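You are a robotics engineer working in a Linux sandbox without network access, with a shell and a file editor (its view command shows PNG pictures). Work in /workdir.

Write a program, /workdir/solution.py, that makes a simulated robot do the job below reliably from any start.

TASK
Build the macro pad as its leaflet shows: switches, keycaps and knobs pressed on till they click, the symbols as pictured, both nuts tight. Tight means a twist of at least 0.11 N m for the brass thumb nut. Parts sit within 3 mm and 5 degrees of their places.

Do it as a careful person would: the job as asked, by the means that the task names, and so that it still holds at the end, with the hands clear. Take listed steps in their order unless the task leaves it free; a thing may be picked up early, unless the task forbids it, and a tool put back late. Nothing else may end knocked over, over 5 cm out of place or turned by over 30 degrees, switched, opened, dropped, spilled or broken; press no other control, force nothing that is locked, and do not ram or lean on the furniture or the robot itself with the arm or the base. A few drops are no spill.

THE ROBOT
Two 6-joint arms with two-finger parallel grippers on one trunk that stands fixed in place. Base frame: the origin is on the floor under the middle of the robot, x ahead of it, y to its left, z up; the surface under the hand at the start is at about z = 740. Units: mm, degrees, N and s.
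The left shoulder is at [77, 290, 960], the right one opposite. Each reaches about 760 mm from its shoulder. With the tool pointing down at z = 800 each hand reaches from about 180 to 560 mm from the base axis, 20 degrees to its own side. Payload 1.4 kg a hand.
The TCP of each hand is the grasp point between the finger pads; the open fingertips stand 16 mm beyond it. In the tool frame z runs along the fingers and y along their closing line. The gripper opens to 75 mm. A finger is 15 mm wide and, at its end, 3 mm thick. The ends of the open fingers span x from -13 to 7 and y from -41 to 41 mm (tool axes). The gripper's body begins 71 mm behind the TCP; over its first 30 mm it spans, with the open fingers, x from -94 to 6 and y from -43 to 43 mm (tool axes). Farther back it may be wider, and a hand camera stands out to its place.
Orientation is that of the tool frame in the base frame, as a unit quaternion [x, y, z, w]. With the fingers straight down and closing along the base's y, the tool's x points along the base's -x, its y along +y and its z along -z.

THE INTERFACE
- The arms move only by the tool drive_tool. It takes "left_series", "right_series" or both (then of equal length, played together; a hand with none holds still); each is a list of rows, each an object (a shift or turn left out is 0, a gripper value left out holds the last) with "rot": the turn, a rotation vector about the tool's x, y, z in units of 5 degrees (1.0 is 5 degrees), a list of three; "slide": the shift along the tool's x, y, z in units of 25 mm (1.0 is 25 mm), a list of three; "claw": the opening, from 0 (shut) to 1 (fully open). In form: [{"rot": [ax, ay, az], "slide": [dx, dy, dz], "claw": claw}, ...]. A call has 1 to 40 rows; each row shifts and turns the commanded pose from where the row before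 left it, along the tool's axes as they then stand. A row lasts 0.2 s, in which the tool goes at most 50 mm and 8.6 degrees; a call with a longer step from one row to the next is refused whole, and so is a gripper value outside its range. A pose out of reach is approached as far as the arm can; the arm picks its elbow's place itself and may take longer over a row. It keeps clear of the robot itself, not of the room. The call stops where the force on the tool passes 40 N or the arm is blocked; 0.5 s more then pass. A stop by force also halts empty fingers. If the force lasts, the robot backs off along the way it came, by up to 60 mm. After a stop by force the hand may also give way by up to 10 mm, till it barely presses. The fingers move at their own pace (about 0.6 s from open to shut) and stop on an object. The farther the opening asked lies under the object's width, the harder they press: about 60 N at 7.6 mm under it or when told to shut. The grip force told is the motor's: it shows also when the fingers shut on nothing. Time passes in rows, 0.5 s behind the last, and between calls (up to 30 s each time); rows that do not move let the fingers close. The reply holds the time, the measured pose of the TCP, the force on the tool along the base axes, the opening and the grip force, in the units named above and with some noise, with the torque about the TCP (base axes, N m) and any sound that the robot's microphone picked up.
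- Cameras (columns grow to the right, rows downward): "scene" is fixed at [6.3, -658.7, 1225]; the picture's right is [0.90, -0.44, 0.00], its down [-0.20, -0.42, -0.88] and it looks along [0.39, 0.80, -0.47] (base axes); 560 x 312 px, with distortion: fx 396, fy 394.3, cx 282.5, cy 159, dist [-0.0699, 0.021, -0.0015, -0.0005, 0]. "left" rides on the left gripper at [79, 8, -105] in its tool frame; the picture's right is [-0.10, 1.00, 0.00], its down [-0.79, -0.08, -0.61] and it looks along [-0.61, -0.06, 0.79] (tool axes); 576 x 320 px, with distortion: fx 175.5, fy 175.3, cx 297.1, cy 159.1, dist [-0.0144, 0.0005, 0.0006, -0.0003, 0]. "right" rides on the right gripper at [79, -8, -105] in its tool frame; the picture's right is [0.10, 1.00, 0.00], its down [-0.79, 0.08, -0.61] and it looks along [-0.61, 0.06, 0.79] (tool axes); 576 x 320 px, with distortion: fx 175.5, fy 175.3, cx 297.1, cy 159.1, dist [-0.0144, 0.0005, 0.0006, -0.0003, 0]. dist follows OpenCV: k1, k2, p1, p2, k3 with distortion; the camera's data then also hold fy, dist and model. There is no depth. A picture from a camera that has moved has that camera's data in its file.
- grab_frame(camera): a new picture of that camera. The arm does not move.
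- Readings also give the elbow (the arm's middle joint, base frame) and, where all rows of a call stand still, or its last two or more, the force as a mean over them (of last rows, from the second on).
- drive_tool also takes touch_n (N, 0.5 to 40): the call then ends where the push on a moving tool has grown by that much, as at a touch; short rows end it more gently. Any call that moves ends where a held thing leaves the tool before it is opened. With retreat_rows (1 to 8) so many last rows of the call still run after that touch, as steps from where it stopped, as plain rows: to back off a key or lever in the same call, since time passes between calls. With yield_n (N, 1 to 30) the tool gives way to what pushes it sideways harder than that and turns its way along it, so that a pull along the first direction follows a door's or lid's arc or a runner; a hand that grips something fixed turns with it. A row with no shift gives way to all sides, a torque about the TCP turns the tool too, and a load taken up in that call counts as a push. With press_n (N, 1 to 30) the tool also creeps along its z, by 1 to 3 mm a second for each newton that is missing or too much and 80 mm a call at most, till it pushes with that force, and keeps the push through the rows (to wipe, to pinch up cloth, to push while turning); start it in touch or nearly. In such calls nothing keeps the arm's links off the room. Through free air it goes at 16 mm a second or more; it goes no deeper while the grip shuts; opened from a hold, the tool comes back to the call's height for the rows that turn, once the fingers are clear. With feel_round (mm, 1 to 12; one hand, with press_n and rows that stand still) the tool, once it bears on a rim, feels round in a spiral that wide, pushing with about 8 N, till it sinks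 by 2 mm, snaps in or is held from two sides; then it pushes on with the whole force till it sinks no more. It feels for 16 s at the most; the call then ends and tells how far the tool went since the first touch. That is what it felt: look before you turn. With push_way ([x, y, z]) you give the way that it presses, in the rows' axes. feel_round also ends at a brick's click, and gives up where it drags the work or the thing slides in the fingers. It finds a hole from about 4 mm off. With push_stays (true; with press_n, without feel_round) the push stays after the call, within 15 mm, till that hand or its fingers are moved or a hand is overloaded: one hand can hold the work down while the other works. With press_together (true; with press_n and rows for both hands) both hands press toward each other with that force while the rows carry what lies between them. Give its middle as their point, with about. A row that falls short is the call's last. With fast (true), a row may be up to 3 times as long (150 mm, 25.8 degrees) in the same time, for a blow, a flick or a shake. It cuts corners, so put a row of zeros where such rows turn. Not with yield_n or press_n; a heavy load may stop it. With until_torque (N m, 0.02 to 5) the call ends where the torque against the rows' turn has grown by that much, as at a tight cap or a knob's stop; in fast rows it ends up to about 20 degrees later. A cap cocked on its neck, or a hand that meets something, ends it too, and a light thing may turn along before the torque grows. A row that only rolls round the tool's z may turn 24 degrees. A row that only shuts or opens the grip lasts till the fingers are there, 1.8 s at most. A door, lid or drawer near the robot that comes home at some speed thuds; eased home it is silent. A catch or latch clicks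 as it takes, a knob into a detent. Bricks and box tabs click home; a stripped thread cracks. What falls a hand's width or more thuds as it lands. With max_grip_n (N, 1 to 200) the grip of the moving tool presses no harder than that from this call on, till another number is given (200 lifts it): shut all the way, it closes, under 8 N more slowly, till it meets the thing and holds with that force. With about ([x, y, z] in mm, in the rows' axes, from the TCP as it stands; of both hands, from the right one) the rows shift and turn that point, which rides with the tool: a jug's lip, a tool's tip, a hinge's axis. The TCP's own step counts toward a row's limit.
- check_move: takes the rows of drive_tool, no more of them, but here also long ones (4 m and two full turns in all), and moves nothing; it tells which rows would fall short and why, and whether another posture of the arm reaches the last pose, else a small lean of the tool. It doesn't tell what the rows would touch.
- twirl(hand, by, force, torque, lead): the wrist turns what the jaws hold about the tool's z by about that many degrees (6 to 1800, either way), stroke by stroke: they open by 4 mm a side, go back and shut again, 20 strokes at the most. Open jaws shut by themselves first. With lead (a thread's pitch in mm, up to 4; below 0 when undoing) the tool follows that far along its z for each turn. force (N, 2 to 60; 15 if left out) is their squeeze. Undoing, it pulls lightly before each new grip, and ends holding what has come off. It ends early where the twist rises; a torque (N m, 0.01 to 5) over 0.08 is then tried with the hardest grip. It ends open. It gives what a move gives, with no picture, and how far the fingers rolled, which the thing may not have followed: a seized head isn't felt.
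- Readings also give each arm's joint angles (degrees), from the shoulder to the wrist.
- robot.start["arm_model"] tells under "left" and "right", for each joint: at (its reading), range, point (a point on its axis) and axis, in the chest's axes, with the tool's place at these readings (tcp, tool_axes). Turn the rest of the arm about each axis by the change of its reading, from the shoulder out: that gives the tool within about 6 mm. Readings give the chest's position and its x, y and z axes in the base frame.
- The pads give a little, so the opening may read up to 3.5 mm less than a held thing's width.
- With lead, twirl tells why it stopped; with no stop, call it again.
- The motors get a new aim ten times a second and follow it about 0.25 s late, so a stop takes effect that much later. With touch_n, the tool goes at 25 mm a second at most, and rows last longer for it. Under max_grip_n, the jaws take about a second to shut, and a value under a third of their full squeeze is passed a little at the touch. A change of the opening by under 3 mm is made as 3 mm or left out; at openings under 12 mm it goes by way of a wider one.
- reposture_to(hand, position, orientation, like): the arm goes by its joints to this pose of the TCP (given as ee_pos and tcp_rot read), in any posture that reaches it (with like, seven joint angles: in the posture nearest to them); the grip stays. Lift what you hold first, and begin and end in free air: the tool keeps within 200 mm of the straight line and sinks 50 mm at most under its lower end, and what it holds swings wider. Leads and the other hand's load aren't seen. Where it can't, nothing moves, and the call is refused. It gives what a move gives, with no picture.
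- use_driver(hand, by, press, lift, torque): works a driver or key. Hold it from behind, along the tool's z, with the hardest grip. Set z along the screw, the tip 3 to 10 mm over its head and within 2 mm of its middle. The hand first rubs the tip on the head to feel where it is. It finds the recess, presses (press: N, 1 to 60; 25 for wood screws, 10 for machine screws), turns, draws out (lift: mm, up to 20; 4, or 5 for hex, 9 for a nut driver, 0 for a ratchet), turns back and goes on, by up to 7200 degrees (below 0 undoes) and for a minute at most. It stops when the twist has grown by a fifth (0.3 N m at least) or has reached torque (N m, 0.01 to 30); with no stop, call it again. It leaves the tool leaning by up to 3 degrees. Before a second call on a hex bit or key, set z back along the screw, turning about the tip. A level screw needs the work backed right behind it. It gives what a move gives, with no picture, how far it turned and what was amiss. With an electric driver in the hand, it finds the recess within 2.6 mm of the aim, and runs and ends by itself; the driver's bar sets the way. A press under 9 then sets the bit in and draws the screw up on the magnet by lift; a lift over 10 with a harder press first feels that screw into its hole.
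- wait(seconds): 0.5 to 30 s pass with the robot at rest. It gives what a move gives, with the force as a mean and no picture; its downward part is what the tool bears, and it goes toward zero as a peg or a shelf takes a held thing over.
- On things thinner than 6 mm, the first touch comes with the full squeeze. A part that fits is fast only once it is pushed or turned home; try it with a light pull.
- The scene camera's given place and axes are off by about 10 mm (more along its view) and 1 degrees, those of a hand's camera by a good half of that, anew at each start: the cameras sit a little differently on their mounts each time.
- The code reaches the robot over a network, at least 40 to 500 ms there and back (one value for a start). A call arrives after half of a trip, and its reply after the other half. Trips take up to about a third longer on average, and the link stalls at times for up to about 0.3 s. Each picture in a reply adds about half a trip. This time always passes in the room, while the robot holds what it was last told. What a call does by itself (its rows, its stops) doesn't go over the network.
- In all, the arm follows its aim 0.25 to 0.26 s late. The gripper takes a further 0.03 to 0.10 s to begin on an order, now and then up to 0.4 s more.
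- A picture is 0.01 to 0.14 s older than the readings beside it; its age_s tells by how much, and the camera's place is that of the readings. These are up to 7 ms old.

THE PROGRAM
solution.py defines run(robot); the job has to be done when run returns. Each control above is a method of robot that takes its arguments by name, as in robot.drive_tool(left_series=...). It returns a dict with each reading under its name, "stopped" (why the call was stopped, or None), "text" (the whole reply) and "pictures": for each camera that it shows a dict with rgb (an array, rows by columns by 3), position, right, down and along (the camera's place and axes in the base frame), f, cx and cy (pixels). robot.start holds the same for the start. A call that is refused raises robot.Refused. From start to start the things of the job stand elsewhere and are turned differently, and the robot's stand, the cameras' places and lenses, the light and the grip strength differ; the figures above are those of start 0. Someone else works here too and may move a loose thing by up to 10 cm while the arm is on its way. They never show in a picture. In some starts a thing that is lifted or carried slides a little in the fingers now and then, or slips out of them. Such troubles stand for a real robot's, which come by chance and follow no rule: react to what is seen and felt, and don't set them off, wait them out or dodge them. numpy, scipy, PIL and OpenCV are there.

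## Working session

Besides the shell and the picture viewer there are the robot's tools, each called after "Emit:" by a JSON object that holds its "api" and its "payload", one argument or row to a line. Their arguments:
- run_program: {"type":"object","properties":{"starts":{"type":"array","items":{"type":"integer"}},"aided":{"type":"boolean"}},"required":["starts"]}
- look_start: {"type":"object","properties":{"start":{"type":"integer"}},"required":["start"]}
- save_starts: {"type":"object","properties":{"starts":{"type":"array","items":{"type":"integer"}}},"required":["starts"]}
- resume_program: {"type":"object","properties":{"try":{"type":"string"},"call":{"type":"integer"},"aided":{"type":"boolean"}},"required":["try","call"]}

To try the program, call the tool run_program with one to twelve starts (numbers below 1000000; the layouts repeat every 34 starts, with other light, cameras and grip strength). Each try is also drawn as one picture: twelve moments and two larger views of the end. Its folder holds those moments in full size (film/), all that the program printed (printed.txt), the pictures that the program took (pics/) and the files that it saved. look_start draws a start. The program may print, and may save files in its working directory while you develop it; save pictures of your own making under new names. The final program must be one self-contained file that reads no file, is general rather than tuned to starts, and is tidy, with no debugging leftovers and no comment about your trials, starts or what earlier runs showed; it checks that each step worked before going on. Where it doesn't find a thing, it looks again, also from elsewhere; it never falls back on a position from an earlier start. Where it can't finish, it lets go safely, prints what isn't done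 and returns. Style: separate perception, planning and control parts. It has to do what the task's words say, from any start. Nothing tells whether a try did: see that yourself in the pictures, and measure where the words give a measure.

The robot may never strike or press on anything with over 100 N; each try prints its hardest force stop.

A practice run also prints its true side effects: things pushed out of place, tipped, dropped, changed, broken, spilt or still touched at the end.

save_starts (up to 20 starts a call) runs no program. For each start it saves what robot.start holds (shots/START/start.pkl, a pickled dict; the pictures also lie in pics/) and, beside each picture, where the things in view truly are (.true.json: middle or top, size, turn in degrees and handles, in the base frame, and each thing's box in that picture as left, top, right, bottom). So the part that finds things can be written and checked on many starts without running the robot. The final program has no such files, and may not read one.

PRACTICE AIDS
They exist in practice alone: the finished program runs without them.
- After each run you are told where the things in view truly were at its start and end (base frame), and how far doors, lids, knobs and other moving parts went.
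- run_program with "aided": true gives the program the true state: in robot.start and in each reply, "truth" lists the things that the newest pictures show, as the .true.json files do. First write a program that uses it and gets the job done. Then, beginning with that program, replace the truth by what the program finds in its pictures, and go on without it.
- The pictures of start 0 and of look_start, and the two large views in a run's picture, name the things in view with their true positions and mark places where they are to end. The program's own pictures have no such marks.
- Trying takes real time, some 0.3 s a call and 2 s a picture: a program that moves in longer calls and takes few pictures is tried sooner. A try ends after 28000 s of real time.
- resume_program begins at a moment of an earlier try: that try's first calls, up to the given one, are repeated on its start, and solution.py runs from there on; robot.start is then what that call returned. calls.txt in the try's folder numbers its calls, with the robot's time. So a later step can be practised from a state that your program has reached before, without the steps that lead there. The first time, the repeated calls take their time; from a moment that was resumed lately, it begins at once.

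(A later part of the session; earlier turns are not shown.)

```bash
cd /workdir; cat src/d_parts.py src/e_estimation.py
```

```text
# =============================================================================
# Perception: the small parts, by drawing them and comparing with the pictures
# =============================================================================
def mat_colour(picture):
    """The mat's colour in this picture, by which all other colours are measured."""
    spots = np.array([(x, y, 0) for x in (-105, -100, -12, 98, 106) for y in range(-280, 281, 10)]
                     + [(x, y, 0) for x in range(-80, 81, 20) for y in (-280, -180, -150, 150, 180, 280)], float)
    uv = picture.project(spots)
    clear = picture.shows(uv[None])[0] & (picture.local(spots)[:, 2] > 30)
    return np.median(picture.sample(uv[None, clear])[0], 0) if clear.sum() > 10 else np.full(3, picture.rgb.mean())


def shades(colours, reference):
    """Colours against a reference, as redness, blueness and brightness."""
    red, green, blue = np.moveaxis(np.log((colours + 6) / (reference + 6)), -1, 0)
    return np.stack([red - green, blue - green, (red + green + blue) / 3], -1)


def oddness(pictures, kind, middle):
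    """How badly the colour round this point suits a kind of part, in squared deviations."""
    core = middle + np.array(np.meshgrid(*[(-4, -2, 0, 2, 4)] * 2, (-3, 0, 3))).reshape(3, -1).T
    seen = np.vstack([shades(p.sample(p.project(core)[None])[0], mat_colour(p)) for p in pictures])
    mean, deviation = LOOKS[kind.name]
    return (((np.median(seen, 0) - mean) / deviation) ** 2).sum()


def smoothing(count, sigma):
    weights = np.exp(-0.5 * ((np.arange(count)[:, None] - np.arange(count)) / sigma) ** 2)
    return (weights / weights.sum(1, keepdims=True)).astype(np.float32)


class Patch:
    """The piece of a picture round a part. Each face of the part may take a colour of its own, near that of
    its material, and each face of the known things round it any; slow changes, such as shadows, count little."""
    FINE, NOISE, FIRM, KEEP = 3, 0.07, 0.001, 0.15

    def __init__(self, picture, middle, radius=17.0):
        self.picture, self.middle = picture, np.array(middle, float)
        ball = picture.project(middle + radius * np.vstack([np.eye(3), -np.eye(3), unit(corners([-1] * 3, [1] * 3))]))
        self.low = np.floor(ball.min(0))
        self.size = tuple(np.clip(np.ceil(ball.max(0)) - self.low + 1, 8, 80).astype(int)[::-1])
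        height, width = self.size
        self.uv = self.low + np.stack(np.meshgrid(np.arange(width), np.arange(height)), -1)
        self.valid = picture.shows(self.uv).astype(np.float32)
        self.pixel = (np.arange(height * self.FINE)[:, None] // self.FINE * width
                      + np.arange(width * self.FINE) // self.FINE).ravel()
        self.blur, self.wide = ([smoothing(n, sigma) for n in self.size] for sigma in (picture.blur, 2.0))
        self.norm = (1 - self.KEEP) / (self.wide[0] @ self.valid @ self.wide[1].T + 1e-6)
        self.light = mat_colour(picture).astype(np.float32)
        self.seen = self._detail(self._cut(np.zeros((1, 2)))[0])
        self.backdrop, self.screen = self._scenery()
        self.plain = self._paint(KINDS[0], self.backdrop)[0]

    def _cut(self, shifts):
        """The patch at each of these shifts: shifts by colours by rows by columns."""
        uv = (self.uv + shifts[:, None, None]).reshape(-1, self.size[1], 2)
        return np.moveaxis((self.picture.sample(uv) / self.light).reshape(len(shifts), *self.size, 3), -1, 1)

    def _detail(self, layers):
        layers = layers * self.valid
        layers = layers - self.wide[0] @ layers @ self.wide[1].T * self.norm * self.valid
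        return layers.reshape(*layers.shape[:-2], -1)

    def _fine(self, points):
        """Where these points fall on the fine grid, in sixteenths."""
        uv = (self.picture.project(points) - self.low + 0.5) * self.FINE - 0.5
        return np.rint(np.clip(uv, -999, 999) * 16).astype(np.int32)

    def _scenery(self):
        """Labels for the faces of the known things, and where those stand in front of the part."""
        labels, screen = np.zeros((2, *np.multiply(self.size, self.FINE)), np.uint8)
        label = Kind.LABELS
        for T, half in self.picture.scenery:
            middle, eye = apply(inverse(T), [self.middle, self.picture.eye])
            near = np.array([np.maximum(middle - 60, -half), np.minimum(middle + 60, half)])
            apart = np.abs(middle) > half
            in_front = apart.any() and (np.sign(middle) * eye < half)[apart].all()
            for axis in np.flatnonzero((np.abs(eye) > half) & (near[0] <= near[1]).all()):
                face, label = near.copy(), label - 1
                face[:, axis] = np.sign(eye[axis]) * half[axis]
                outline = cv2.convexHull(self._fine(apply(T, corners(*face))))
                cv2.fillConvexPoly(labels, outline, label, shift=4)
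                if in_front:
                    cv2.fillConvexPoly(screen, outline, 255, shift=4)
        return labels, screen

    def _labels(self, kind, T, alone=False):
        eye = (self.picture.eye - T[:3, 3]) @ T[:3, :3]
        faces = np.flatnonzero(((eye - kind.middles) * kind.normals).sum(1) > 0)
        uv = self._fine(apply(T, kind.points))
        labels = np.zeros_like(self.backdrop) if alone else self.backdrop.copy()
        for i in faces[np.argsort(-np.abs(kind.middles[faces, 2] - eye[2]))]:
            cv2.fillConvexPoly(labels, uv[kind.spans[i]], kind.labels[i], shift=4)
        return labels if alone else cv2.copyTo(self.backdrop, self.screen, labels)

    def _layers(self, kind, labels):
        """The labels in view, the detail that each adds to the picture and how firm its colour is."""
        labels = labels.ravel()
        used = np.flatnonzero(np.bincount(labels))
        index = np.zeros(used[-1] + 1, int)
        index[used] = np.arange(len(used))
        cover = np.bincount(index[labels] * self.valid.size + self.pixel, minlength=len(used) * self.valid.size)
        cover = cover.astype(np.float32).reshape(-1, *self.size) / self.FINE ** 2
        firm = kind.firmness[used] * (self.FIRM * ((cover * self.valid).sum((1, 2)) + 2))[:, None, None]
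        return used, self._detail(self.blur[0] @ cover @ self.blur[1].T), firm

    @staticmethod
    def _normal(weighted, layers, firm):
        normal = np.einsum("ij,kl->ikjl", weighted @ layers.T, np.eye(3))
        each = np.arange(len(layers))
        normal[each, :, each, :] += firm
        return normal.reshape(3 * len(layers), -1)

    def scanner(self, places):
        """A function that tells, for a part at each of these places, how much of the detail it explains."""
        stack = self._detail(self._cut(self.picture.project(places) - self.picture.project(self.middle)))
        energy = (stack ** 2).sum((1, 2)).mean()
        plain = (stack @ self._detail(self.valid)) ** 2 / ((self._detail(self.valid) ** 2).sum() + 1e-6)

        def scan(kind, R):
            T = pose(R, self.middle + (kind.depth(R) - 8) * UP)
            used, layers, firm = self._layers(kind, self._labels(kind, T, alone=True))
            pull = np.einsum("ikl,il->ik", firm, kind.colours[used])
            match = (stack.reshape(-1, layers.shape[1]) @ layers.T).reshape(len(places), 3, -1)
            match = (match.transpose(0, 2, 1) + pull).reshape(len(places), -1)
            explained = (match.T * np.linalg.solve(self._normal(layers, layers, firm), match.T)).sum(0)
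            return (explained - (pull * kind.colours[used]).sum() - plain.sum(1)) / np.sqrt(energy + 1e-6)

        return scan

    def _paint(self, kind, labels):
        """Finds the best colours for these labels, and what is then left unexplained."""
        used, layers, firm = self._layers(kind, labels)
        pull, weight = np.einsum("ikl,il->ik", firm, kind.colours[used]), np.ones(self.valid.size, np.float32)
        for _ in range(2):
            weighted = layers * weight
            colours = np.linalg.solve(self._normal(weighted, layers, firm), (weighted @ self.seen.T + pull).ravel())
            colours = colours.reshape(-1, 3)
            rest = self.seen - colours.T.astype(np.float32) @ layers
            weight = 1 / (1 + (rest ** 2).sum(0) / self.NOISE ** 2)
        odd = colours - kind.colours[used]
        palette = kind.colours.astype(np.float32)
        palette[used] = colours
        cost = np.einsum("ik,ikl,il", odd, firm, odd) / self.NOISE ** 2 - np.log(weight).sum()
        return cost, (palette, layers, rest, weight)

    def explain(self, kind, T):
        """What a part in this pose gains over no part at all."""
        cost, state = self._paint(kind, self._labels(kind, T))
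        return self.plain - cost, state

    def draw(self, kind, T, palette):
        image = cv2.resize(palette.take(self._labels(kind, T), 0), self.size[::-1], interpolation=cv2.INTER_AREA)
        return self.blur[0] @ np.moveaxis(image, -1, 0) @ self.blur[1].T

    def slope(self, kind, pairs, state):
        """Normal equations for steps from the first toward the second pose of each pair."""
        palette, layers, rest, weight = state
        J = self._detail(np.array([self.draw(kind, b, palette) - self.draw(kind, a, palette) for a, b in pairs])) / 2
        weighted = layers * weight
        J = J - J @ weighted.T @ np.linalg.inv(weighted @ layers.T + 3 * np.eye(len(layers), dtype=np.float32)) @ layers
        pull = (J * weight).reshape(len(J), -1) / self.NOISE ** 2
        return pull @ J.reshape(len(J), -1).T, pull @ rest.ravel()


def fit_part(patches, kind, T, moves, limits, rounds=5):
    """Refines a part's pose by the nudges `moves`, each about as often as its limit says at the most.
    Returns what the part explains of the patches, and the pose."""
    def judge(x):
        found = [patch.explain(kind, nudged(T, x @ moves)) for patch in patches]
        return sum(gain for gain, _ in found) - ((x / limits) ** 2).sum(), x, [state for _, state in found]

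    gain, x, states = judge(np.zeros(len(moves)))
    for _ in range(rounds):
        pairs = [(nudged(T, x @ moves - move), nudged(T, x @ moves + move)) for move in moves]
        normal, pull = np.diag(0.2 + 1.0 / limits ** 2), -x / limits ** 2
        for patch, state in zip(patches, states):
            more = patch.slope(kind, pairs, state)
            normal, pull = normal + more[0], pull + more[1]
        step = np.linalg.solve(normal, pull)
        trials = (judge(x + stride * step) for stride in (2.5, 1))
        better = next((trial for trial in trials if trial[0] > gain), None)
        if better is None:
            break
        gain, x, states = better
    return gain, nudged(T, x @ moves)


def freedoms(kind, T, tipping=True, slack=(4.0, 4.0, 1.0), slack_deg=8.0):
    """The nudges (0.4 mm or 2.5 degrees) that a part standing or lying about may take, and their limits."""
    axes = list(T[:3, :2].T) * bool(tipping) + [T[:3, 2]] * bool(kind.period)
    moves = [np.r_[0.4 * axis, 0, 0, 0] for axis in np.eye(3)] + [np.r_[0, 0, 0, np.radians(2.5) * a] for a in axes]
    return np.array(moves), np.r_[np.divide(slack, 0.4), [slack_deg / 2.5] * len(axes)]


def resting(kind, R, xy, floor=ground):
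    return pose(R, np.r_[xy[:2], floor(xy) + kind.depth(R)])


def scan_kinds(pictures, kinds, xy, reach, floor):
    """For every kind and attitude the best place round xy: (score, kind, pose), the best first."""
    steps = np.arange(-reach, reach + 0.1, 1.5)
    places = np.array([(xy[0] + x, xy[1] + y, 8) for x in steps for y in steps if np.hypot(x, y) < reach + 1])
    places[:, 2] += floor(places)
    middle = np.r_[xy[:2], floor(xy) + 8]
    scanners = [Patch(picture, middle).scanner(places) for picture in pictures]
    found = []
    for kind in kinds:
        for R in kind.attitudes():
            scores = sum(scan(kind, R) for scan in scanners)
            found.append((scores.max(), kind, resting(kind, R, places[scores.argmax()], floor)))
    return sorted(found, key=lambda entry: -entry[0])


def same_way(kind, A, B):
    """Whether two poses of a part differ too little to be told apart by a rough search."""
    turned = wrap(yaw_of(inverse(A) @ B), kind.period) if kind.period and tilt_of(A) < 1 else 0
    return A[:3, 2] @ B[:3, 2] > 0.85 and abs(turned) < 40


def likely_kinds(pictures, kinds, middle):
    """The kinds whose colour is seen at or near this point."""
    near = middle + np.array([(0, 0, 0), (4, 0, 0), (-4, 0, 0), (0, 4, 0), (0, -4, 0)])
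    odd = np.array([min(oddness(pictures, kind, point) for point in near) for kind in kinds])
    return [kind for kind, value in zip(kinds, odd) if value < odd.min() + 22]


def recognise(pictures, kinds, xy, reach=9.0, floor=ground):
    """What lies round xy, and how: (merit for each picture, kind, pose), the best first."""
    kinds = likely_kinds(pictures, kinds, np.r_[xy[:2], floor(xy) + 8])
    rough = []
    for rank, (_, kind, T) in enumerate(scan_kinds(pictures, kinds, xy, reach, floor)):
        rivals = [U for other, U in rough if other is kind]
        first = not any((tilt_of(U) < 1) == (tilt_of(T) < 1) for U in rivals)
        if not any(same_way(kind, T, U) for U in rivals) and (len(rough) < 4 or first and rank < 60):
            rough.append((kind, T))
    patches = [Patch(picture, rough[0][1][:3, 3], 19) for picture in pictures]

    def judge(kind, T, rounds):
        tipped = 1 < tilt_of(T) < 179
        gain, T = fit_part(patches, kind, T, *freedoms(kind, T, tipped, (4.0, 4.0, 3.0 if tipped else 1.0)), rounds)
        gain = min(gain / len(patches), 3 * np.median([patch.explain(kind, T)[0] for patch in patches]))
        return gain - 6 * min(oddness(pictures, kind, T[:3, 3]), 40) - 8 * (tilt_of(T) > 1), kind, T

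    found = sorted((judge(kind, T, 2) for kind, T in rough), key=lambda entry: -entry[0])
    found = [judge(kind, T, 4) if merit > 0.7 * found[0][0] else (merit, kind, T) for merit, kind, T in found]
    return sorted(found, key=lambda entry: -entry[0])


def slid(picture, kind, T, slack=1.0):
    """What a part explains of one picture, and its pose, when it may only slide on the level."""
    moves = np.c_[0.4 * np.eye(3)[:2], np.zeros((2, 3))]
    return fit_part([Patch(picture, T[:3, 3])], kind, T, moves, np.full(2, slack / 0.4), 4)


def symbol_votes(picture, kind, T):
    """How well a keycap's symbol suits the picture at each quarter turn; one picture's say is limited."""
    T = slid(picture, kind, T)[1]
    gains = np.array([slid(picture, kind, T @ pose(rot_z(90 * quarter)))[0] for quarter in range(4)])
    return np.maximum(gains - gains.max(), -40)


# =============================================================================
# Perception: where a hand truly is
# =============================================================================
class HandModel:
    """Maps joint readings to the true pose of the camera and the tool in the world. A Kalman filter
    learns the errors of the stand, the wrist and the joints from the pictures."""
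    STAND, WRIST, OFFSET, GAIN, LEAD, LOCAL = (slice(i, i + 6) for i in range(0, 36, 6))
    MIDDLE = np.radians([15, 40, 80, 60, 90, 0])
    LOCAL_SPREAD = np.radians([0.15, 0.15, 0.2, 0.25, 0.2, 0.3])

    def __init__(self, kinematics, picture):
        self.kinematics = kinematics
        self.given_mount = inverse(kinematics.tool) @ picture.reported
        self.mount, self.mount_covariance = self.given_mount, spread((5, 5, 6), 0.5)
        self.begin(np.eye(4))

    def begin(self, board):
        """Starts afresh from a rough pose of the board in the base frame."""
        self.stand = inverse(board)
        self.x = np.zeros(36)
        self.x[self.LEAD] = (-0.4, 0, 0, 0, 0, 0)
        self.P = np.diag(np.r_[np.diag(spread((1, 1, 3), 0.3)), np.diag(spread(5, 2)),
                               np.radians([1, 1, 1.5, 2, 2, 2]) ** 2, np.full(6, 0.015 ** 2),
                               np.full(6, 0.25 ** 2), self.LOCAL_SPREAD ** 2])
        H = carry(self.stand[:3, 3])
        self.P[self.STAND, self.STAND] += H @ spread((12, 12, 0), (0, 0, 2)) @ H.T

    @property
    def base(self):
        """The base frame's pose in the world."""
        return nudged(self.stand, self.x[self.STAND])

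    def _camera_on_wrist(self):
        return nudged(np.eye(4), self.x[self.WRIST]) @ self.given_mount

    def _shift(self, lead):
        return self.x[self.OFFSET] + self.x[self.LOCAL] + self.x[self.LEAD] * np.clip(lead, -0.012, 0.012)

    def _true_joints(self, q, lead):
        return q + self._shift(lead) + self.x[self.GAIN] * (q - self.MIDDLE)

    def camera(self, q, lead):
        return self.base @ self.kinematics.forward(self._true_joints(q, lead)) @ self._camera_on_wrist()

    def tool(self, q, lead=0.0):
        return self.camera(q, lead) @ inverse(self.mount)

    def joints(self, T, lead=0.0):
        """The readings at which the tool has the pose T, or each pose of a stack."""
        q = self.kinematics.solve(inverse(self.base) @ T @ self.mount @ inverse(self._camera_on_wrist()))
        return self.MIDDLE + (q - self._shift(lead) - self.MIDDLE) / (1 + self.x[self.GAIN])

    def jacobian(self, q, lead, point):
        """How a point that rides with the hand moves, in the world, with each joint."""
        base = self.base
        T, J = self.kinematics.jacobian(self._true_joints(q, lead))
        R = np.kron(np.eye(2), base[:3, :3])
        return carry(point - apply(base, T[:3, 3])) @ R @ J

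    def predict(self, q, lead):
        """The camera's pose, its covariance and its derivative by the filter's state."""
        camera, base = self.camera(q, lead), self.base
        eye = camera[:3, 3]
        wrist = base @ self.kinematics.forward(self._true_joints(q, lead))
        J = self.jacobian(q, lead, eye)
        H = np.hstack([carry(eye - base[:3, 3]), carry(eye - wrist[:3, 3]) @ np.kron(np.eye(2), wrist[:3, :3]),
                       J, J * (q - self.MIDDLE), J * np.clip(lead, -0.012, 0.012), J])
        return camera, H @ self.P @ H.T, H

    def moved(self, step):
        """What was learned of the last posture fades with the way that the joints go."""
        keep = np.ones(36)
        keep[self.LOCAL] = np.exp(-0.02 - np.linalg.norm(step) / 1.5 - np.abs(step))
        self.x = self.x * keep
        self.P = self.P * np.outer(keep, keep)
        self.P[self.LOCAL, self.LOCAL] += np.diag((1 - keep[self.LOCAL] ** 2) * self.LOCAL_SPREAD ** 2)

    def learn(self, H, step, before, after):
        """Takes in a fit that moved the camera by `step` and narrowed its covariance."""
        information = np.linalg.inv(after) - np.linalg.inv(before)
        gain = self.P @ H.T @ np.linalg.inv(np.eye(6) + information @ (H @ self.P @ H.T + spread(0.1, 0.03)))
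        self.x = self.x + gain @ np.linalg.solve(after, step)
        self.P = self.P - gain @ information @ H @ self.P
        self.P = (self.P + self.P.T) / 2

    def fit_mount(self, picture, opening):
        """Refines the camera's place on the hand from the outline of the empty fingers."""
        picture.pose = self.mount
        wide = self.mount_covariance[2, 2] > 4
        fit = EdgeFit(picture, self.mount_covariance, [Body(finger_edges(opening))]).run(14 if wide else 4)
        if fit.share_found() > 0.55:
            self.mount, self.mount_covariance = picture.pose, fit.block(picture) + spread(0.03, 0.001)
        return fit.share_found() > 0.55
```

```bash
cd /workdir; cat src/g_planning.py
```

```text
# =============================================================================
# Planning: how to take a part, and where to put it down on the way
# =============================================================================
YAWS = np.arange(-180, 180, 15.0)
LEANS = np.array([-35, -25, -12, 0, 10, 20, 30, 38, 45.0])
DOWN = np.array([[tool_down(yaw, lean) for lean in LEANS] for yaw in YAWS])
HOVER = 22.0
REGRASP_COST = 9.0
BULK = np.vstack([corners(*piece) for piece in (PALM, SLIDEWAY, CAMERA, WRIST)])
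OUTER = np.vstack([BULK, corners((-4, -41, 0), (7, 41, 16)), (0, 0, -270)])


def hand_points(opening):
    """Points on the hand's surface, close together near the fingertips, and the room that each needs."""
    points = []
    for z in (16, 13, 10, 7, 3, -1, -6, -12, -22, -35, -50):
        back, thick = (np.interp(-z, -FINGER[:, 0], FINGER[:, i]) for i in (1, 2))
        across = np.linspace(back, FINGER_FRONT, 5 if z > 0 else 6)
        points += [(x, side * (opening / 2 + t), z) for x in across for side in (-1, 1) for t in (0, thick)]
    points += [(x, y, -64) for x in np.linspace(-94, 8, 6) for y in np.linspace(-47, 47, 5)]
    points = np.vstack([points, BULK])
    return points, np.clip(0.06 * (np.linalg.norm(points - (0, 0, FINGER_TIP), axis=1) - 20), 0, 7)


def outer_points(tools):
    """The corners of the hand in one pose or in each of a stack."""
    return OUTER @ np.swapaxes(tools[..., :3, :3], -1, -2) + tools[..., None, :3, 3]


class Leaflet:
    """The leaflet behind the board, a sheet that leans back from its foot. Till it has been seen,
    it is taken to stand close to the board."""

    def __init__(self):
        self.stand((BOARD[0] + 60, 0), 0)

    def stand(self, foot, yaw):
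        width, height = LEAFLET
        self.pose = pose(rot_z(yaw) @ rot_y(LEAFLET_LEAN), (*foot, TABLE_Z))
        self.normal = -self.pose[:3, 0]
        self.sheet = box(self.pose, (-3, -width - 4, 0), (3, width + 4, height))
        self.solid = (*box(self.pose, (-2, -width - 6, -60), (150, width + 6, height + 5)), 0)

    def room(self, tools):
        return distance(outer_points(tools), self.solid).min(-1)


class Part:
    """A small part, and the seat that it has been put on, if any. One that is `lost` needs a new look.
    The `guesses` are what else it might have been taken for: (merit, kind, pose), its own kind first."""

    def __init__(self, guesses):
        (_, self.kind, self.pose), self.guesses = guesses[0], guesses
        self.seat, self.lost = None, False
        self.votes = np.zeros(4)

    @property
    def upright(self):
        return tilt_of(self.pose) < 10

    def vote(self, picture):
        """Weighs a keycap's symbol in one more picture. Tells whether that turned the keycap."""
        if self.kind.family != "keycap" or not self.upright:
            return False
        self.votes += symbol_votes(picture, self.kind, self.pose)
        best = self.votes.argmax()
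        self.pose, self.votes = self.pose @ pose(rot_z(90 * best)), np.roll(self.votes, -best)
        return best != 0

    @property
    def legible(self):
        return self.kind.family != "keycap" or not self.upright or self.votes[0] - self.votes[1:].max() > 45

    def solid(self):
        half = self.kind.width / 2
        return self.pose, np.array([half, half, self.kind.height / 2]), 1.5 if self.kind.period else half


class Seat:
    """A place on the case. The part's underside is at the height `mouth` as it enters and has found its way
    once it is `sunk` lower. The `forces` press it down to `home`; a nut is screwed down instead."""
    SIZES = {"switch": (0.0, 1.5, -6.0, (15,)), "keycap": (9.8, 1.0, 7.0, (14, 22)),
             "nut": (STUD_HEIGHT, 1.7, FRAME_HEIGHT, ()), "knob": (SHAFT_HEIGHT, 0.9, 6.5, (12, 20, 28))}
    YAW = -90.0

    def __init__(self, case, kind, y):
        self.case, self.kind, self.y = case, kind, y
        self.mouth, self.sunk, self.home, self.forces = self.SIZES[kind.family]

    def at(self, height):
        return self.case.pose @ pose(rot_z(self.YAW), (0, self.y, height + self.kind.height / 2))


def distance(points, solid):
    """How far points lie outside a box whose upright edges are rounded."""
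    T, half, radius = solid
    out = np.abs((points - T[:3, 3]) @ T[:3, :3]) - half
    for a, b, rounding in ((0, 1, radius), (0, 2, 0)):
        u, v = out[..., a] + rounding, out[..., b] + rounding
        out[..., a] = np.hypot(np.maximum(u, 0), np.maximum(v, 0)) + np.minimum(np.maximum(u, v), 0) - rounding
    return out[..., 0]


def clearance(tools, opening, solids):
    """The room between the hand and the table or these solids, for each of a stack of tool poses."""
    local, room = hand_points(opening)
    points = local @ tools[:, :3, :3].transpose(0, 2, 1) + tools[:, None, :3, 3]
    least = (points[..., 2] - TABLE_Z - room).min(1)
    for solid in solids:
        T, half, _ = solid
        near = np.linalg.norm(points[..., :2] - T[:2, 3], axis=-1) < np.linalg.norm(half) + 15
        near &= points[..., 2] < T[2, 3] + np.abs(T[2, :3]) @ half + 15
        gaps = np.full(near.shape, 15.0)
        gaps[near] = distance(points[near], solid)
        least = np.minimum(least, (gaps - room).min(1))
    return least


def room_cost(room):
    return np.where(room > -0.5, np.maximum(2.5 - room, 0) ** 2, np.inf)


def reach_cost(arm, tools, hover=HOVER, ease=16.0):
    """A stretched arm is unsteady: the cost grows as the joints' margin falls under `ease`."""
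    above = tools.copy()
    above[..., 2, 3] += hover
    margin = np.minimum(arm.margin(tools), arm.margin(above) + 3)
    return np.where(margin > 1, (np.maximum(ease - margin, 0) / 5) ** 2, np.inf) + arm.crowding(tools)


def lean_cost(leans):
    return np.where(leans > 0, leans / 14, -leans / 9)


def tool_poses(R, middles, offset):
    """Tool poses of orientations R that have a part's middle at this offset; stacks are broadcast."""
    places = middles - (R @ np.asarray(offset, float)[..., None])[..., 0]
    T = np.zeros(places.shape[:-1] + (4, 4))
    T[..., :3, :3], T[..., :3, 3], T[..., 3, 3] = R, places, 1
    return T


def pad_point(lean):
    """Where a part's middle should lie between the finger pads: near the lowest corner of a leaning hand."""
    return np.stack(np.broadcast_arrays(1.5 + 2.5 * np.clip(np.divide(lean, 20), -1.4, 1), 0.0, 13.0), -1)


def square_yaws(kind, R):
    """The yaws of the tool at which the fingers close squarely on the part's sides."""
    if not kind.period and abs(R[2, 2]) > 0.97:
        return YAWS
    normals = R.T[:2] if kind.period else [unit(np.cross(UP, R[:, 2]))]
    return np.array([wrap(np.degrees(np.arctan2(-n[0], n[1])) + half) for n in normals if abs(n[2]) < 0.5
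                     for half in (0, 180)])


def squared(kind, R):
    """The part's orientation in the tool frame once the fingers have pressed its sides flat."""
    normal = max(R.T[:2], key=lambda n: abs(n[1])) if kind.period else unit(np.eye(3)[1] - R[1, 2] * R[:, 2])
    return exp_rot(np.cross(normal * np.sign(normal[1]), (0, 1, 0))) @ R


def free_spots(solids):
    """Places on the mat, off the case's way, where a part may be put down, and a cost for the cramped ones."""
    spots = np.array([(x, y, 8) for x in np.arange(-96, 97, 24.0) for y in np.arange(-275, 276, 25.0)])
    spots = spots[~inside(spots, (90, 160), (CASE_X, 0))]
    room = np.min([distance(spots, solid) for solid in solids[1:]], axis=0)
    return spots[room > 21], 0.1 * np.maximum(45 - room[room > 21], 0)


def free_spot(arm, solids):
    """A pose of the tool, as it leans now, in which it sets the held part down on a free place."""
    spots, cramped = free_spots(solids)
    axes = np.array([rot_z(yaw) @ arm.tool[:3, :3] for yaw in YAWS])
    tools = tool_poses(axes, spots[:, None], arm.hold[:3, 3])
    costs = reach_cost(arm, tools) + cramped[:, None] + np.linalg.norm(spots - arm.tool[:3, 3], axis=1)[:, None] / 200
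    tools, costs = tools.reshape(-1, 4, 4), costs.ravel()
    best = np.argsort(costs)[:60]
    return tools[best[(costs[best] + np.minimum(room_cost(clearance(tools[best], 28, solids[1:])), 50)).argmin()]]


class Grip:
    """One way to take a part: the arm, the tool's pose and the part's pose in the tool frame."""

    def __init__(self, arm, part, tool, yaw, lean, opening, square, cost):
        self.arm, self.tool, self.yaw, self.lean = arm, tool, yaw, lean
        self.opening, self.square, self.cost = opening, square, cost
        self.hold = inverse(tool) @ part.pose
        if square:
            self.hold[:3, :3] = squared(part.kind, self.hold[:3, :3])


class Planner:
    """Chooses the next pick of a part, and either its seat or a free spot on the mat to take it to.
    After failures, `whim` adds chance to the costs, so that other ways get their turn."""
    SHIFTS = [((0, 0, 0), 0.0), ((0, 0, 1.4), 0.7), ((-2.5, 0, 0.5), 2.0), ((2.5, 0, 0.5), 2.0)]
    GAPS = [(5.0, 0.0), (3.0, 1.5), (1.8, 4.0)]

    def __init__(self, arms, solids, part, seat, whim):
        self.arms, self.solids, self.part, self.kind, self.seat = arms, solids, part, part.kind, seat
        self.whim = whim
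        self.grips = sorted(self._grips(), key=lambda grip: grip.cost)
        self.entries = [self._entry_costs(arm) for arm in arms]

    def _grips(self):
        R, middle = self.part.pose[:3, :3], self.part.pose[:3, 3]
        middle = middle + UP * (self.kind is SWITCH and self.part.upright)
        true_yaws = square_yaws(self.kind, R)
        others = [yaw for yaw in YAWS if np.abs(wrap(true_yaws - yaw)).min(initial=90) > 10]
        if abs(R[2, 2]) < 0.97:
            others += list(wrap(true_yaws + 90))
        for i, yaw in enumerate(np.r_[true_yaws, others]):
            square = i < len(true_yaws)
            skew = abs(wrap(true_yaws - yaw, 90)).min(initial=20)
            leans = LEANS if square else LEANS[2:]
            width = np.ptp(self.kind.points @ (R.T @ tool_down(yaw)[:, 1]))
            axes = np.array([tool_down(yaw, lean) for lean in leans])
            offsets = pad_point(leans * (R[2, 2] > 0.97 or not square))[:, None] + [shift for shift, _ in self.SHIFTS]
            tools = tool_poses(axes[:, None], middle, offsets)
            flat = tools.reshape(-1, 4, 4)
            reach = [reach_cost(arm, tools) for arm in self.arms]
            if not np.isfinite(reach).any():
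                continue
            shut = clearance(flat, width, self.solids)
            costs = np.array([room_cost(np.minimum(clearance(flat, width + 2 * gap, self.solids), shut)) + extra
                              for gap, extra in self.GAPS]).reshape(len(self.GAPS), *tools.shape[:2])
            costs += np.array([extra for _, extra in self.SHIFTS]) + skew / 6
            for arm, arm_cost in zip(self.arms, reach):
                for j, lean in enumerate(leans):
                    total = costs[:, j] + arm_cost[j]
                    gap, shift = np.unravel_index(total.argmin(), total.shape)
                    if np.isfinite(total.min()):
                        yield Grip(arm, self.part, tools[j, shift], yaw, lean, width + 2 * self.GAPS[gap][0], square,
                                   total.min() + self.whim())

    def _entry_costs(self, arm):
        """The cost of fitting the part, for each yaw (from the case's) and lean of the tool."""
        entry = self.seat.at(self.seat.mouth)
        tools = tool_poses(self.seat.case.pose[:3, :3] @ DOWN, entry[:3, 3], pad_point(LEANS))
        cost = reach_cost(arm, tools, 12, 23) + lean_cost(LEANS)
        possible = np.isfinite(cost)
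        tools[..., 2, 3] -= 3
        room = clearance(tools[possible], self.kind.width + 2, self.solids)
        cost[possible] += np.where(room > -2.5, np.maximum(2 - room, 0), np.inf)
        return cost + self.whim(cost.shape)

    def _fits(self, spin):
        """The yaws, as indices, at which a tool that is turned by `spin` from the part can fit it."""
        if not self.kind.period:
            return np.arange(len(YAWS))
        return np.flatnonzero(np.abs(wrap(YAWS - spin - self.seat.YAW, self.kind.period)) < 7.6)

    def _entry(self, arm, R, yaw, lean):
        """The least cost, and the yaw for it, of fitting an upright part of orientation R from this grip."""
        fits = self._fits(yaw - yaw_of(R))
        costs = self.entries[self.arms.index(arm)][fits, np.searchsorted(LEANS, lean)]
        return costs.min(), YAWS[fits[costs.argmin()]]

    def direct(self):
        """The best way straight to the seat: (cost, grip, yaw of the tool there)."""
        ways = [(np.inf, None, None)]
        for grip in self.grips if self.part.upright else []:
            if grip.square:
                cost, yaw = self._entry(grip.arm, self.part.pose, grip.yaw, grip.lean)
                ways.append((grip.cost + cost, grip, yaw))
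        return min(ways, key=lambda way: way[0])

    def _landing(self, R):
        """The tilt in which a part let go in this orientation comes to rest, and the risk that it does not."""
        tilt = tilt_of(R)
        rest = min(self.kind.rests, key=lambda rest: abs(rest - tilt) - 6 * (rest == 0))
        return rest, ((rest - tilt) / 11) ** 2 + 8 * (abs(rest - tilt) > 33)

    def _next_grips(self, R):
        """For a part at rest in orientation R: (arm's index, yaw, lean's index, cost of what is then left)."""
        tilt = tilt_of(R)
        for yaw in square_yaws(self.kind, R):
            for j, lean in enumerate(LEANS):
                for i, arm in enumerate(self.arms):
                    if tilt < 1:
                        left = self._entry(arm, R, yaw, lean)[0]
                    else:
                        turned = [tool_down(0, end) @ tool_down(yaw, lean).T @ R for end in LEANS[[0, -1]]]
                        left = min(REGRASP_COST * (1.5 + 1.5 * np.ceil(rest / 110) + 3 * (rest > tilt - 20)) + risk
                                   for rest, risk in map(self._landing, turned))
                    if np.isfinite(left):
                        yield i, yaw, j, left

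    def staged(self):
        """The best way to a spot on the mat that brings the part nearer to its seat: (cost, grip, tool's pose there)."""
        spots, cramped = free_spots(self.solids)
        tools = tool_poses(DOWN, spots[:, None, None], pad_point(0))
        reach = np.array([reach_cost(arm, tools) for arm in self.arms])
        prospects, ways = {}, []
        for grip in self.grips:
            for j, lean in enumerate(LEANS):
                R = tool_down(0, lean) @ grip.hold[:3, :3]
                rest, risk = self._landing(R)
                if lean != grip.lean and (self.part.upright or not grip.square):
                    continue
                R = turn(unit(np.cross(UP, R[:, 2])), np.radians(rest - tilt_of(R))) @ R if tilt_of(R) % 180 > 0.1 else R
                key = rest, tuple(np.rint(wrap(square_yaws(self.kind, R)[:1]) / 15)), round(yaw_of(R) / 15) * bool(
                    self.kind.period), tuple(np.rint(R[:, 2]))
                if key not in prospects:
                    prospects[key] = np.full(reach.shape[1:3], np.inf)
                    for i, yaw, k, left in self._next_grips(R):
                        costs = np.roll(reach[i, :, :, k], -round(yaw / 15), axis=1) + left
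                        prospects[key] = np.minimum(prospects[key], costs)
                costs = reach[self.arms.index(grip.arm), :, :, j] + prospects[key]
                costs = costs + cramped[:, None] + np.linalg.norm(spots - self.part.pose[:3, 3], axis=1)[:, None] / 300
                costs += grip.cost + risk + REGRASP_COST + abs(lean) / 40
                for best in np.argsort(costs, axis=None)[:6]:
                    spot, yaw = np.unravel_index(best, costs.shape)
                    ways.append((costs[spot, yaw], grip, spots[spot], DOWN[yaw, j]))
        best = np.inf, None, None
        for cost, grip, spot, axes in sorted(ways, key=lambda way: way[0]):
            if cost >= best[0]:
                break
            tool = resting(self.kind, axes @ grip.hold[:3, :3], spot) @ inverse(grip.hold)
            tool[2, 3] += max(0, 1.2 - apply(tool, hand_points(0)[0])[:, 2].min())
            cost += room_cost(clearance(tool[None], grip.opening, self.solids[1:]) - 1)[0]
            best = min(best, (cost, grip, tool), key=lambda way: way[0])
        return best


SIGHT = rot_y(-23) @ UP                   # the line from the camera that runs clear of the fingers, in tool axes
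LOOK_OPENING = 20.0


def best_view(arms, solids, point, distances, others, whim):
    """The arm and the tool's pose for a picture of the point, from another side than these pictures."""
    ways = []
    for arm in arms:
        for rank, far in enumerate(distances):
            tools = tool_poses(DOWN[:, 2:7].reshape(-1, 3, 3), point, arm.model.mount[:3, 3] + far * SIGHT)
            rays = tools[:, :3, :3] @ SIGHT
            cost = reach_cost(arm, tools, 0) + 2 * arm.crowding(tools) + 2 * rank + 3 * arm.parked + whim(len(tools))
            cost += ((np.degrees(np.arccos(-rays[:, 2])) - 35) / 14) ** 2
            cost += tools[:, :2, 0] @ (np.clip(point[:2], -BOARD + 60, BOARD - 60) - point[:2]) / 60
            for other in others:
                cost += 8 * np.exp(-((rays - unit(point - other.eye)) ** 2).sum(1) / 0.5 ** 2)
            cost += 10 * behind(point - 3 * UP, point - far * rays, [solid[:2] for solid in solids])
            ways += [(value, arm, tool) for value, tool in zip(cost, tools) if np.isfinite(value)]
    for _, arm, tool in sorted(ways, key=lambda way: way[0]):
        if arm.leaflet.room(tool) > 20 and clearance(tool[None], LOOK_OPENING, solids)[0] > 7:
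            return arm, tool
    return None, None


def best_grasp(arms, solids, places, yaws, opening, offset, whim):
    """The cheapest way to have a point of the hand at each of these poses in turn: (cost, arm, yaw, lean)."""
    leans = LEANS[3:8]
    axes = np.array([[tool_down(yaw, lean) for lean in leans] for yaw in yaws])
    tools = np.array([T @ tool_poses(axes, np.zeros(3), offset) for T in places])
    room = room_cost(clearance(tools[0].reshape(-1, 4, 4), opening, solids)).reshape(axes.shape[:2])
    costs = np.array([reach_cost(arm, tools, 15, 23).sum(0) + room + lean_cost(leans) for arm in arms])
    costs += whim(costs.shape)
    arm, yaw, lean = np.unravel_index(costs.argmin(), costs.shape)
    return costs.min(), arms[arm], yaws[yaw], leans[lean]


def nut_tool(middle, yaw, lean):
    """The tool's pose for turning a nut by its knurled rim."""
    return tool_poses(tool_down(yaw, lean), middle + 2 * UP, pad_point(lean) - 1.5 * UP)


def best_stroke(arms, solids, middle):
    """The longest easy stroke round a nut: the arm, the tool's lean and its yaws, clockwise."""
    yaws, ways = np.arange(200, -201, -5.0), []
    for lean in LEANS[3:7]:
        tools = np.array([nut_tool(middle, yaw, lean) for yaw in yaws])
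        free = clearance(tools, NUT.width + 9, solids) > 0
        for arm in arms:
            easy = np.r_[False, free & (arm.margin(tools) > 9) & (arm.crowding(tools) < 4), False]
            for first, last in np.flatnonzero(np.diff(easy)).reshape(-1, 2):
                spare = max(0, last - first - (25 if lean else 37)) // 2
                stroke = yaws[first + spare:last - spare]
                ways.append((np.ptp(stroke) - 2 * lean + spare, arm, lean, stroke))
    return max(ways, key=lambda way: way[0], default=(0, None, 0, []))[1:]
```

```bash
cd /workdir; cat src/h_arm.py src/i_cell.py
```

```text
# =============================================================================
# Control: one arm
# =============================================================================
class Trouble(Exception):
    """A step did not go as planned."""


class Missing(Trouble):
    """A thing is not where it was, or has left the fingers."""


class Arm:
    """Drives one arm in its joint space, against the joints' friction and softness."""
    STIFFNESS = np.array([80, 80, 80, 10, 10, 10.0])      # N m / rad
    STICKY = np.radians([0.5, 0.25, 0.3, 1.0, 1.0, 1.0])  # how readily each joint is used for a correction
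    MOST_LEAD = np.radians([[-1], [1]]) * [1.0, 1.5, 1.5, 2.0, 2.0, 4.0]
    KICK = np.radians([0.2, 0.3, 0.4, 0.4, 0.4, 0.4])
    SAFE_Z = 75.0
    SHORT = "out of reach"

    def __init__(self, robot, hand, leaflet):
        self.robot, self.hand, self.leaflet = robot, hand, leaflet
        self.held = self.hold = None
        self.clicks, self.parked = 0, False
        self.side = 1 if hand == "left" else -1
        self.kinematics = Kinematics(robot.start, hand)
        self.model = HandModel(self.kinematics, Picture(robot.start["pictures"][hand]))
        self.q = self.aim = self.kinematics.zero
        self.command = self.kinematics.tool
        self.band = np.radians([[-0.27, -0.95, -0.9, -0.2, -0.38, -0.33], [0.27, 0.95, 0.3, 0.55, 0.38, 0.33]])
        self.read(robot.start)

    @property
    def lead(self):
        return self.aim - self.q

    @property
    def tool(self):
        return self.model.tool(self.q, self.lead)

    def set_joints(self, q):
        self.model.moved(q - self.q)
        self.q = q

    def read(self, reply):
        def value(name):
            return reply[f"{self.hand}_{name}"]

        q = np.radians(value("joint angles"))[Kinematics.JOINTS]
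        T, J = self.kinematics.jacobian(q)
        error = difference(T, pose(Rotation.from_quat(value("tcp_rot")).as_matrix(), value("ee_pos")))
        weight = np.r_[np.full(3, 15.0), np.full(3, 1000.0)]
        J = J * weight[:, None]
        self.set_joints(q + np.linalg.solve(J.T @ J + 1500 ** 2 * np.eye(6), J.T @ (weight * error)))
        self.opening, self.grip, self.force = value("opening"), value("grip_force"), np.array(value("contact_force"))
        self.torque = np.array(value("wrist_torque"))
        sounds = [line for line in reply["text"].splitlines() if line.startswith("heard")]
        self.clicks += sum("snap" in line or "click" in line for line in sounds)
        log("reply", self, reply)

    def margin(self, T):
        return self.kinematics.margin(self.model.joints(T))

    def resync(self):
        self.aim, self.command = self.q, self.kinematics.forward(self.q)

    def play(self, aims, opening=None, **options):
        """Commands these joint angles, a row each. Returns why the arm stopped early, if it did."""
        path, command, last = [], self.command, self.aim
        for aim in aims:
            size = difference(command, self.kinematics.forward(aim))
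            count = int(max(np.linalg.norm(size[:3]) / 42, np.degrees(np.linalg.norm(size[3:])) / 7.5)) + 1
            for i in range(1, count + 1):
                q = last + (aim - last) * i / count
                step = inverse(command) @ self.kinematics.forward(q)
                step[:3, 3] = step[:3, 3].round(1)
                rot = (np.degrees(log_rot(step[:3, :3])) / 5).round(2)
                row = {"rot": rot.tolist(), "slide": (step[:3, 3] / 25).tolist()}
                if opening is not None:
                    row["claw"] = float(np.clip(opening / WIDEST, 0, 1))
                command = command @ pose(exp_rot(np.radians(rot) * 5), step[:3, 3])
                path.append((row, q, command))
            last = aim
        for i in range(0, len(path), 40):
            part = path[i:i + 40]
            reply = self.robot.drive_tool(**{f"{self.hand}_series": [row for row, _, _ in part]}, **options)
            self.read(reply)
            _, self.aim, self.command = part[-1]
            stopped = reply["stopped"] or (self.SHORT if self.SHORT in reply["text"] else None)
            if stopped:
                self.resync()
            self.check_hold(stopped)
            if stopped:
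                return stopped
        return None

    def check_hold(self, stopped):
        """What has left the fingers is taken to lie somewhere under them."""
        if self.held and (self.opening < 9 or "left the tool" in (stopped or "")):
            lost, self.held = self.held, None
            lost.pose = shifted(lost.pose, ((self.tool @ self.hold)[:3, 3] - lost.pose[:3, 3]) * (1, 1, 0))
            lost.lost = True
            raise Missing("something has slipped out of the fingers")

    def fingers(self, opening, rows=1, **options):
        """Works the fingers, with every joint resting in the middle of its friction."""
        return self.play([self.q + self.band.mean(0)] * rows, opening, **options)

    def follow(self, joints, opening=None, **options):
        """Goes through these joint angles, aiming ahead of each by as much as friction holds back."""
        lead, last, aims, run = self.lead, self.q, [], np.zeros(6)
        for q in joints:
            step = q - last
            run = np.where(run * step > 0, run, 0) + step
            lead = np.clip(lead + np.where(np.abs(run) > 0.003, 4 * step, 0), *self.band)
            aims.append(q + lead)
            last = q
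        stopped = self.play(aims, opening, **options)
        if not stopped:
            for j in np.flatnonzero(np.abs(run) > 0.04):
                way = int(run[j] > 0)
                self.band[way, j] += 0.15 * np.clip(self.lead[j] - self.band[way, j], -0.01, 0.01)
        return stopped

    def crowding(self, tools):
        """A cost that grows as the hand nears the robot's own plinth or shoulder."""
        room = np.minimum(self.plinth_room(tools), self.shoulder_room(tools))
        return np.where(room > 4, (np.maximum(28 - room, 0) / 7) ** 2, np.inf)

    def plinth_room(self, tools):
        points = outer_points(inverse(self.model.base) @ tools)
        u, v = points[..., 0] - PLINTH[0], points[..., 2] - PLINTH[1]
        return (np.hypot(np.maximum(u, 0), np.maximum(v, 0)) + np.minimum(np.maximum(u, v), 0)).min(-1)

    def shoulder_room(self, tools):
        camera = (inverse(self.model.base) @ tools @ self.model.mount)[..., :2, 3]
        return np.linalg.norm(camera - self.kinematics.points[0, :2], axis=-1) - SHOULDER_ROOM

    def within_reach(self, T):
        """The pose, drawn toward the shoulder as far as it takes to reach it."""
        inward = unit((apply(self.model.base, self.kinematics.points[0]) - T[:3, 3]) * (1, 1, 0))
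        poses = np.array([shifted(T, inward * d) for d in range(0, 80, 3)])
        return poses[np.argmax(np.minimum(self.margin(poses), 3))]

    def eased(self, T, floor):
        """A pose on the way, moved clear of the things on the table, the leaflet and the robot."""
        T = raised(T, max(0, floor - T[2, 3]))
        T = shifted(T, self.leaflet.normal * max(0, 22 - self.leaflet.room(T)))
        T = shifted(T, np.array([0.7, 0, 0.7]) * max(0, 22 - self.plinth_room(T)))
        return self.within_reach(shifted(T, np.array([1.2, 0, 0]) * max(0, 15 - self.shoulder_room(T))))

    @staticmethod
    def line(start, end, step):
        """Poses along the straight line between two."""
        way = difference(start, end)
        count = int(max(np.linalg.norm(way[:3]), np.degrees(np.linalg.norm(way[3:])) * 4) / step) + 1
        return np.array([nudged(start, way * (i + 1) / count) for i in range(count)])

    def slide(self, T, step=10.0, **options):
        """A straight move."""
        joints = self.model.joints(self.line(self.tool, T, step))
        if self.kinematics.margin(joints).min() < -5:
            raise Trouble("a pose is out of reach")
        return self.follow(joints, **options)

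    def route(self, T, height):
        """Joint angles for the way up, across at this height and down to the pose."""
        now = self.tool
        tops = [raised(P, max(0, height - P[2, 3])) for P in (now, T)]
        up, down = ([self.within_reach(P) for P in self.line(*ends, 12)] for ends in ((now, tops[0]), (T, tops[1])))
        start, end = self.model.joints(np.array([up[-1], down[-1]]))
        count = int(np.degrees(np.abs(end - start) * (2, 2, 1.5, 1, 1, 1)).max() / 7) + 1
        across = []
        for i in range(1, count):
            q = start + (end - start) * i / count
            eased = self.model.joints(self.eased(self.model.tool(q), height))
            across.append(eased if self.kinematics.margin(eased) > 0 and np.abs(eased - q).max() < 1 else q)
        return [*self.model.joints(np.array(up)), *across, end, *self.model.joints(np.array(down[::-1] + [T]))]

    def travel(self, T, opening=None):
        """Goes to the pose over the things on the table; where the arm falls short on the way, it tries higher."""
        for height in (self.SAFE_Z, self.SAFE_Z + 30):
            stopped = self.follow(self.route(T, height), opening)
            if not stopped or stopped == self.SHORT and np.linalg.norm(self.error(T)[:3]) < 20:
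                return
            if stopped != self.SHORT:
                break
            if self.crowding(self.tool) > 0:
                self.slide(shifted(self.tool, (30, 0, 10)))
        raise Trouble(f"the {self.hand} arm was stopped: {stopped}")

    def rise(self, height):
        return self.slide(self.within_reach(raised(self.tool, height)), 5)

    def park(self):
        """Goes out of the other arm's way, high over the table's side."""
        if not self.parked:
            self.travel(self.model.base @ pose(tool_down(20 * self.side), (260, 450 * self.side, 960)))
            self.parked = True

    def correct(self, error, point):
        """One small step that takes out this error of a point of the hand, by the nimbler joints."""
        weight = np.r_[np.full(3, 1 / 0.4), np.full(3, 1 / np.radians(1.0))]
        J = self.model.jacobian(self.q, self.lead, point) * weight[:, None]
        scale = self.STICKY * max(1.0, np.linalg.norm(error[:3]) / 3, np.degrees(np.linalg.norm(error[3:])))
        step = np.linalg.solve(J.T @ J + np.diag(scale ** -2), J.T @ (weight * error))
        edge_lead = np.where(step > 0, self.band[1], self.band[0])
        wanted = np.clip(np.abs(step) / np.radians(0.15), 0, 1)
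        slack = np.maximum((0.5 * edge_lead - self.lead) * np.sign(step), 0) * np.sign(step)
        lead = self.lead + 0.8 * step + wanted ** 2 * slack
        return self.play([self.q + np.clip(lead, *(self.band + self.MOST_LEAD))])

    def settle(self, T, across=0.7, along=1.0, point=(0, 0, 10), tries=12):
        """Corrects till a point of the hand is within these distances, level and in height, of its goal."""
        for attempt in range(tries + 1):
            error = self.error(T, point)
            if (np.linalg.norm(error[:2]) < across and abs(error[2]) < along
                    and np.linalg.norm(error[3:]) < np.radians(1.5)):
                return True
            if attempt < tries:
                error[2] = np.sign(error[2]) * max(abs(error[2]) - along / 3, 0)
                if self.correct(error, apply(self.tool, point)):
                    break
        return False

    def error(self, T, point=(0, 0, 10)):
        offset = pose(p=point)
        return difference(self.tool @ offset, T @ offset)

    def peck(self, T, trim, lift, depth):
        """Lifts the hand and lowers it through the pose T. Every joint makes its last move the same way each
        time, so the hand lands where it did before, but for the change of `trim`."""
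        above, through, below = self.model.joints(np.array([raised(T, h) for h in (lift, 1.5, -depth)]))
        way = np.where(np.abs(below - above) > 0.002, np.sign(below - above), (1, 1, 1, 1, -1, 1))
        ahead, back = (np.where(way * side > 0, self.band[1], self.band[0]) for side in (1, -1))
        extra = np.linalg.solve(self.model.jacobian(self.q, 0, T[:3, 3]), trim)
        out = above - way * np.maximum(self.KICK - np.abs(through - above), 0) + back + extra
        down = [through + (below - through) * share + ahead + extra for share in np.linspace(0, 1, 4)]
        return self.play([self.q + back + extra, out, out, down[0], *down])

    def load(self, force, point, torque=(0, 0, 0)):
        """The change of aim with which the hand pushes with this force (N) and torque (N m) at a point."""
        J = self.model.jacobian(self.q, self.lead, point)
        return J.T @ np.r_[np.asarray(force) / 1000, torque] / self.STIFFNESS


# =============================================================================
# Control: both arms and what is known of the room
# =============================================================================
def planar(shift, turn_deg):
    return spread((shift, shift, 0.01), (0.002, 0.002, turn_deg))


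class Cell:
    """Takes pictures and keeps the poses of the hands, the case and the frame up to date."""

    def __init__(self, robot):
        self.robot = robot
        self.leaflet = Leaflet()
        self.arms = [Arm(robot, hand, self.leaflet) for hand in HANDS]
        self.parts = []
        self.framed = False
        self.board = Body(board_edges())
        self.case = Body(case_edges(), pose(p=(CASE_X, 0, CASE_HEIGHT)), planar(1, 0.4),
                         [box(np.eye(4), (*-PLATE, -CASE_HEIGHT), (*PLATE, 0))])
        self.frame = Body(frame_edges(), pose(p=(FRAME_X, 0, RAIL_HEIGHT)), planar(1, 0.4), frame_boxes())

    def use(self, arm):
        """Makes room for one arm to work."""
        self.arms[1 - self.arms.index(arm)].park()
        arm.parked = False

    def loose(self, kind=None):
        return [part for part in self.parts if not part.seat and kind in (None, part.kind)]

    def count(self, kind):
        return sum(part.kind is kind for part in self.parts)

    def forget(self, part):
        self.parts = [other for other in self.parts if other is not part]

    def fixtures(self):
        """The board, then all else but the leaflet and the small parts, as boxes."""
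        frame = slab(self.frame.pose, PLATE, -RAIL_HEIGHT, FRAME_HEIGHT)
        return board_boxes() + posts(self.case.pose) + self.case.solids()[:1] + [frame]

    def solids(self, but=None):
        """All that a hand could run into, the board first."""
        return ([(T, half, 0) for T, half in self.fixtures()] + [self.leaflet.solid]
                + [part.solid() for part in self.parts if part is not but])

    def floor(self, points):
        """The height on which a part would lie at these points."""
        height = ground(points)
        level = np.concatenate([np.asarray(points, float)[..., :2], height[..., None]], -1)
        for body, top in ((self.case, 0), (self.frame, FRAME_HEIGHT)):
            over = inside(apply(inverse(body.pose), level), PLATE)
            height = np.where(over, np.maximum(height, body.pose[2, 3] + top), height)
        return height

    def snap(self, arm):
        reply = self.robot.grab_frame(camera=arm.hand)
        log("frame", arm, reply)
        return Picture(reply["pictures"][arm.hand])

    def mask(self, arm, picture):
        picture.pose = arm.model.mount
        for hull in hand_hulls(arm.opening):
            picture.hide(hull)

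    def locate(self, arm, picture, widen=0.0, least=0.45):
        """Fits the camera's pose, and those of the case and the frame, to a picture. Tells whether they suit it."""
        predicted, covariance, H = arm.model.predict(arm.q, arm.lead)
        covariance = 2 * covariance + spread(0.5 + widen, 0.15 + widen / 4)
        bodies = [self.board, self.case] + [self.frame] * (not self.framed and arm.held is not self.frame)
        sigma = np.sqrt(np.diag(covariance) + np.diag(self.case.covariance) * (1, 1, 1, 0, 0, 0))
        reach = np.clip(2.5 * picture.K[0, 0] * (sigma[:3].max() / max(predicted[2, 3], 100) + sigma[3:].max()), 4, 36)
        before, hidden = [body.pose for body in bodies], picture.hidden.copy()
        screens = [part.solid()[:2] for part in self.parts if part is not arm.held]
        if arm.held is self.frame:
            screens.append(box(arm.tool @ arm.hold, (*-PLATE - 1.5, 0), (*PLATE + 1.5, FRAME_HEIGHT)))
        elif arm.held:
            picture.pose = arm.model.mount
            picture.hide(apply(arm.hold, 1.1 * arm.held.kind.points))
        picture.pose = predicted
        fit = EdgeFit(picture, covariance, bodies, screens).run(reach)
        picture.hidden = hidden
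        strays = [body for body in bodies[1:] if body.seen > 70 and body.found < 0.25 * body.seen]
        steady = [body for body in bodies if body not in strays]
        suits = sum(body.found for body in steady) > least * (sum(body.seen for body in steady) + 10)
        log("locate", suits, [(body.found, body.seen) for body in bodies], difference(predicted, picture.pose))
        for body, T in zip(bodies[1:], before[1:]):
            if suits and body in steady:
                body.covariance = fit.block(body) + planar(0.05, 0.02)
                body.lost &= body.found < 40
            else:
                near = distance(picture.eye, (T, np.r_[PLATE, 0], 0)) < 200
                body.pose, body.lost = T, body.lost or suits and near
        if suits:
            arm.model.learn(H, difference(predicted, picture.pose), covariance, fit.block(picture))
        else:
            picture.pose = predicted
        self.follow_case()
        return suits

    def look(self, arm):
        picture = self.snap(arm)
        self.mask(arm, picture)
        picture.located = self.locate(arm, picture) or self.board.seen > 40 and self.locate(arm, picture, 5)
        picture.scenery = scenery(self.case.pose, self.frame.pose)
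        return picture

    def follow_case(self):
        """What is on the case goes with it."""
        if self.framed:
            self.frame.pose = self.case.pose
        for part in self.parts:
            if part.seat:
                part.pose = part.seat.at(part.seat.home)

    def update_case(self):
        """The edges that the case shows, with what has been put on it."""
        filled = [part.seat.y for part in self.parts if part.seat]
        self.case.edges = case_edges([i for i, y in enumerate(SOCKETS_Y) if y not in filled])
        if self.framed:
            self.case.edges = frame_edges(False)
            self.case.boxes = self.case.boxes[:1] + frame_boxes()
        self.follow_case()

    def doubt_case(self, shift):
        self.case.covariance = self.case.covariance + planar(shift, shift / 2)
```

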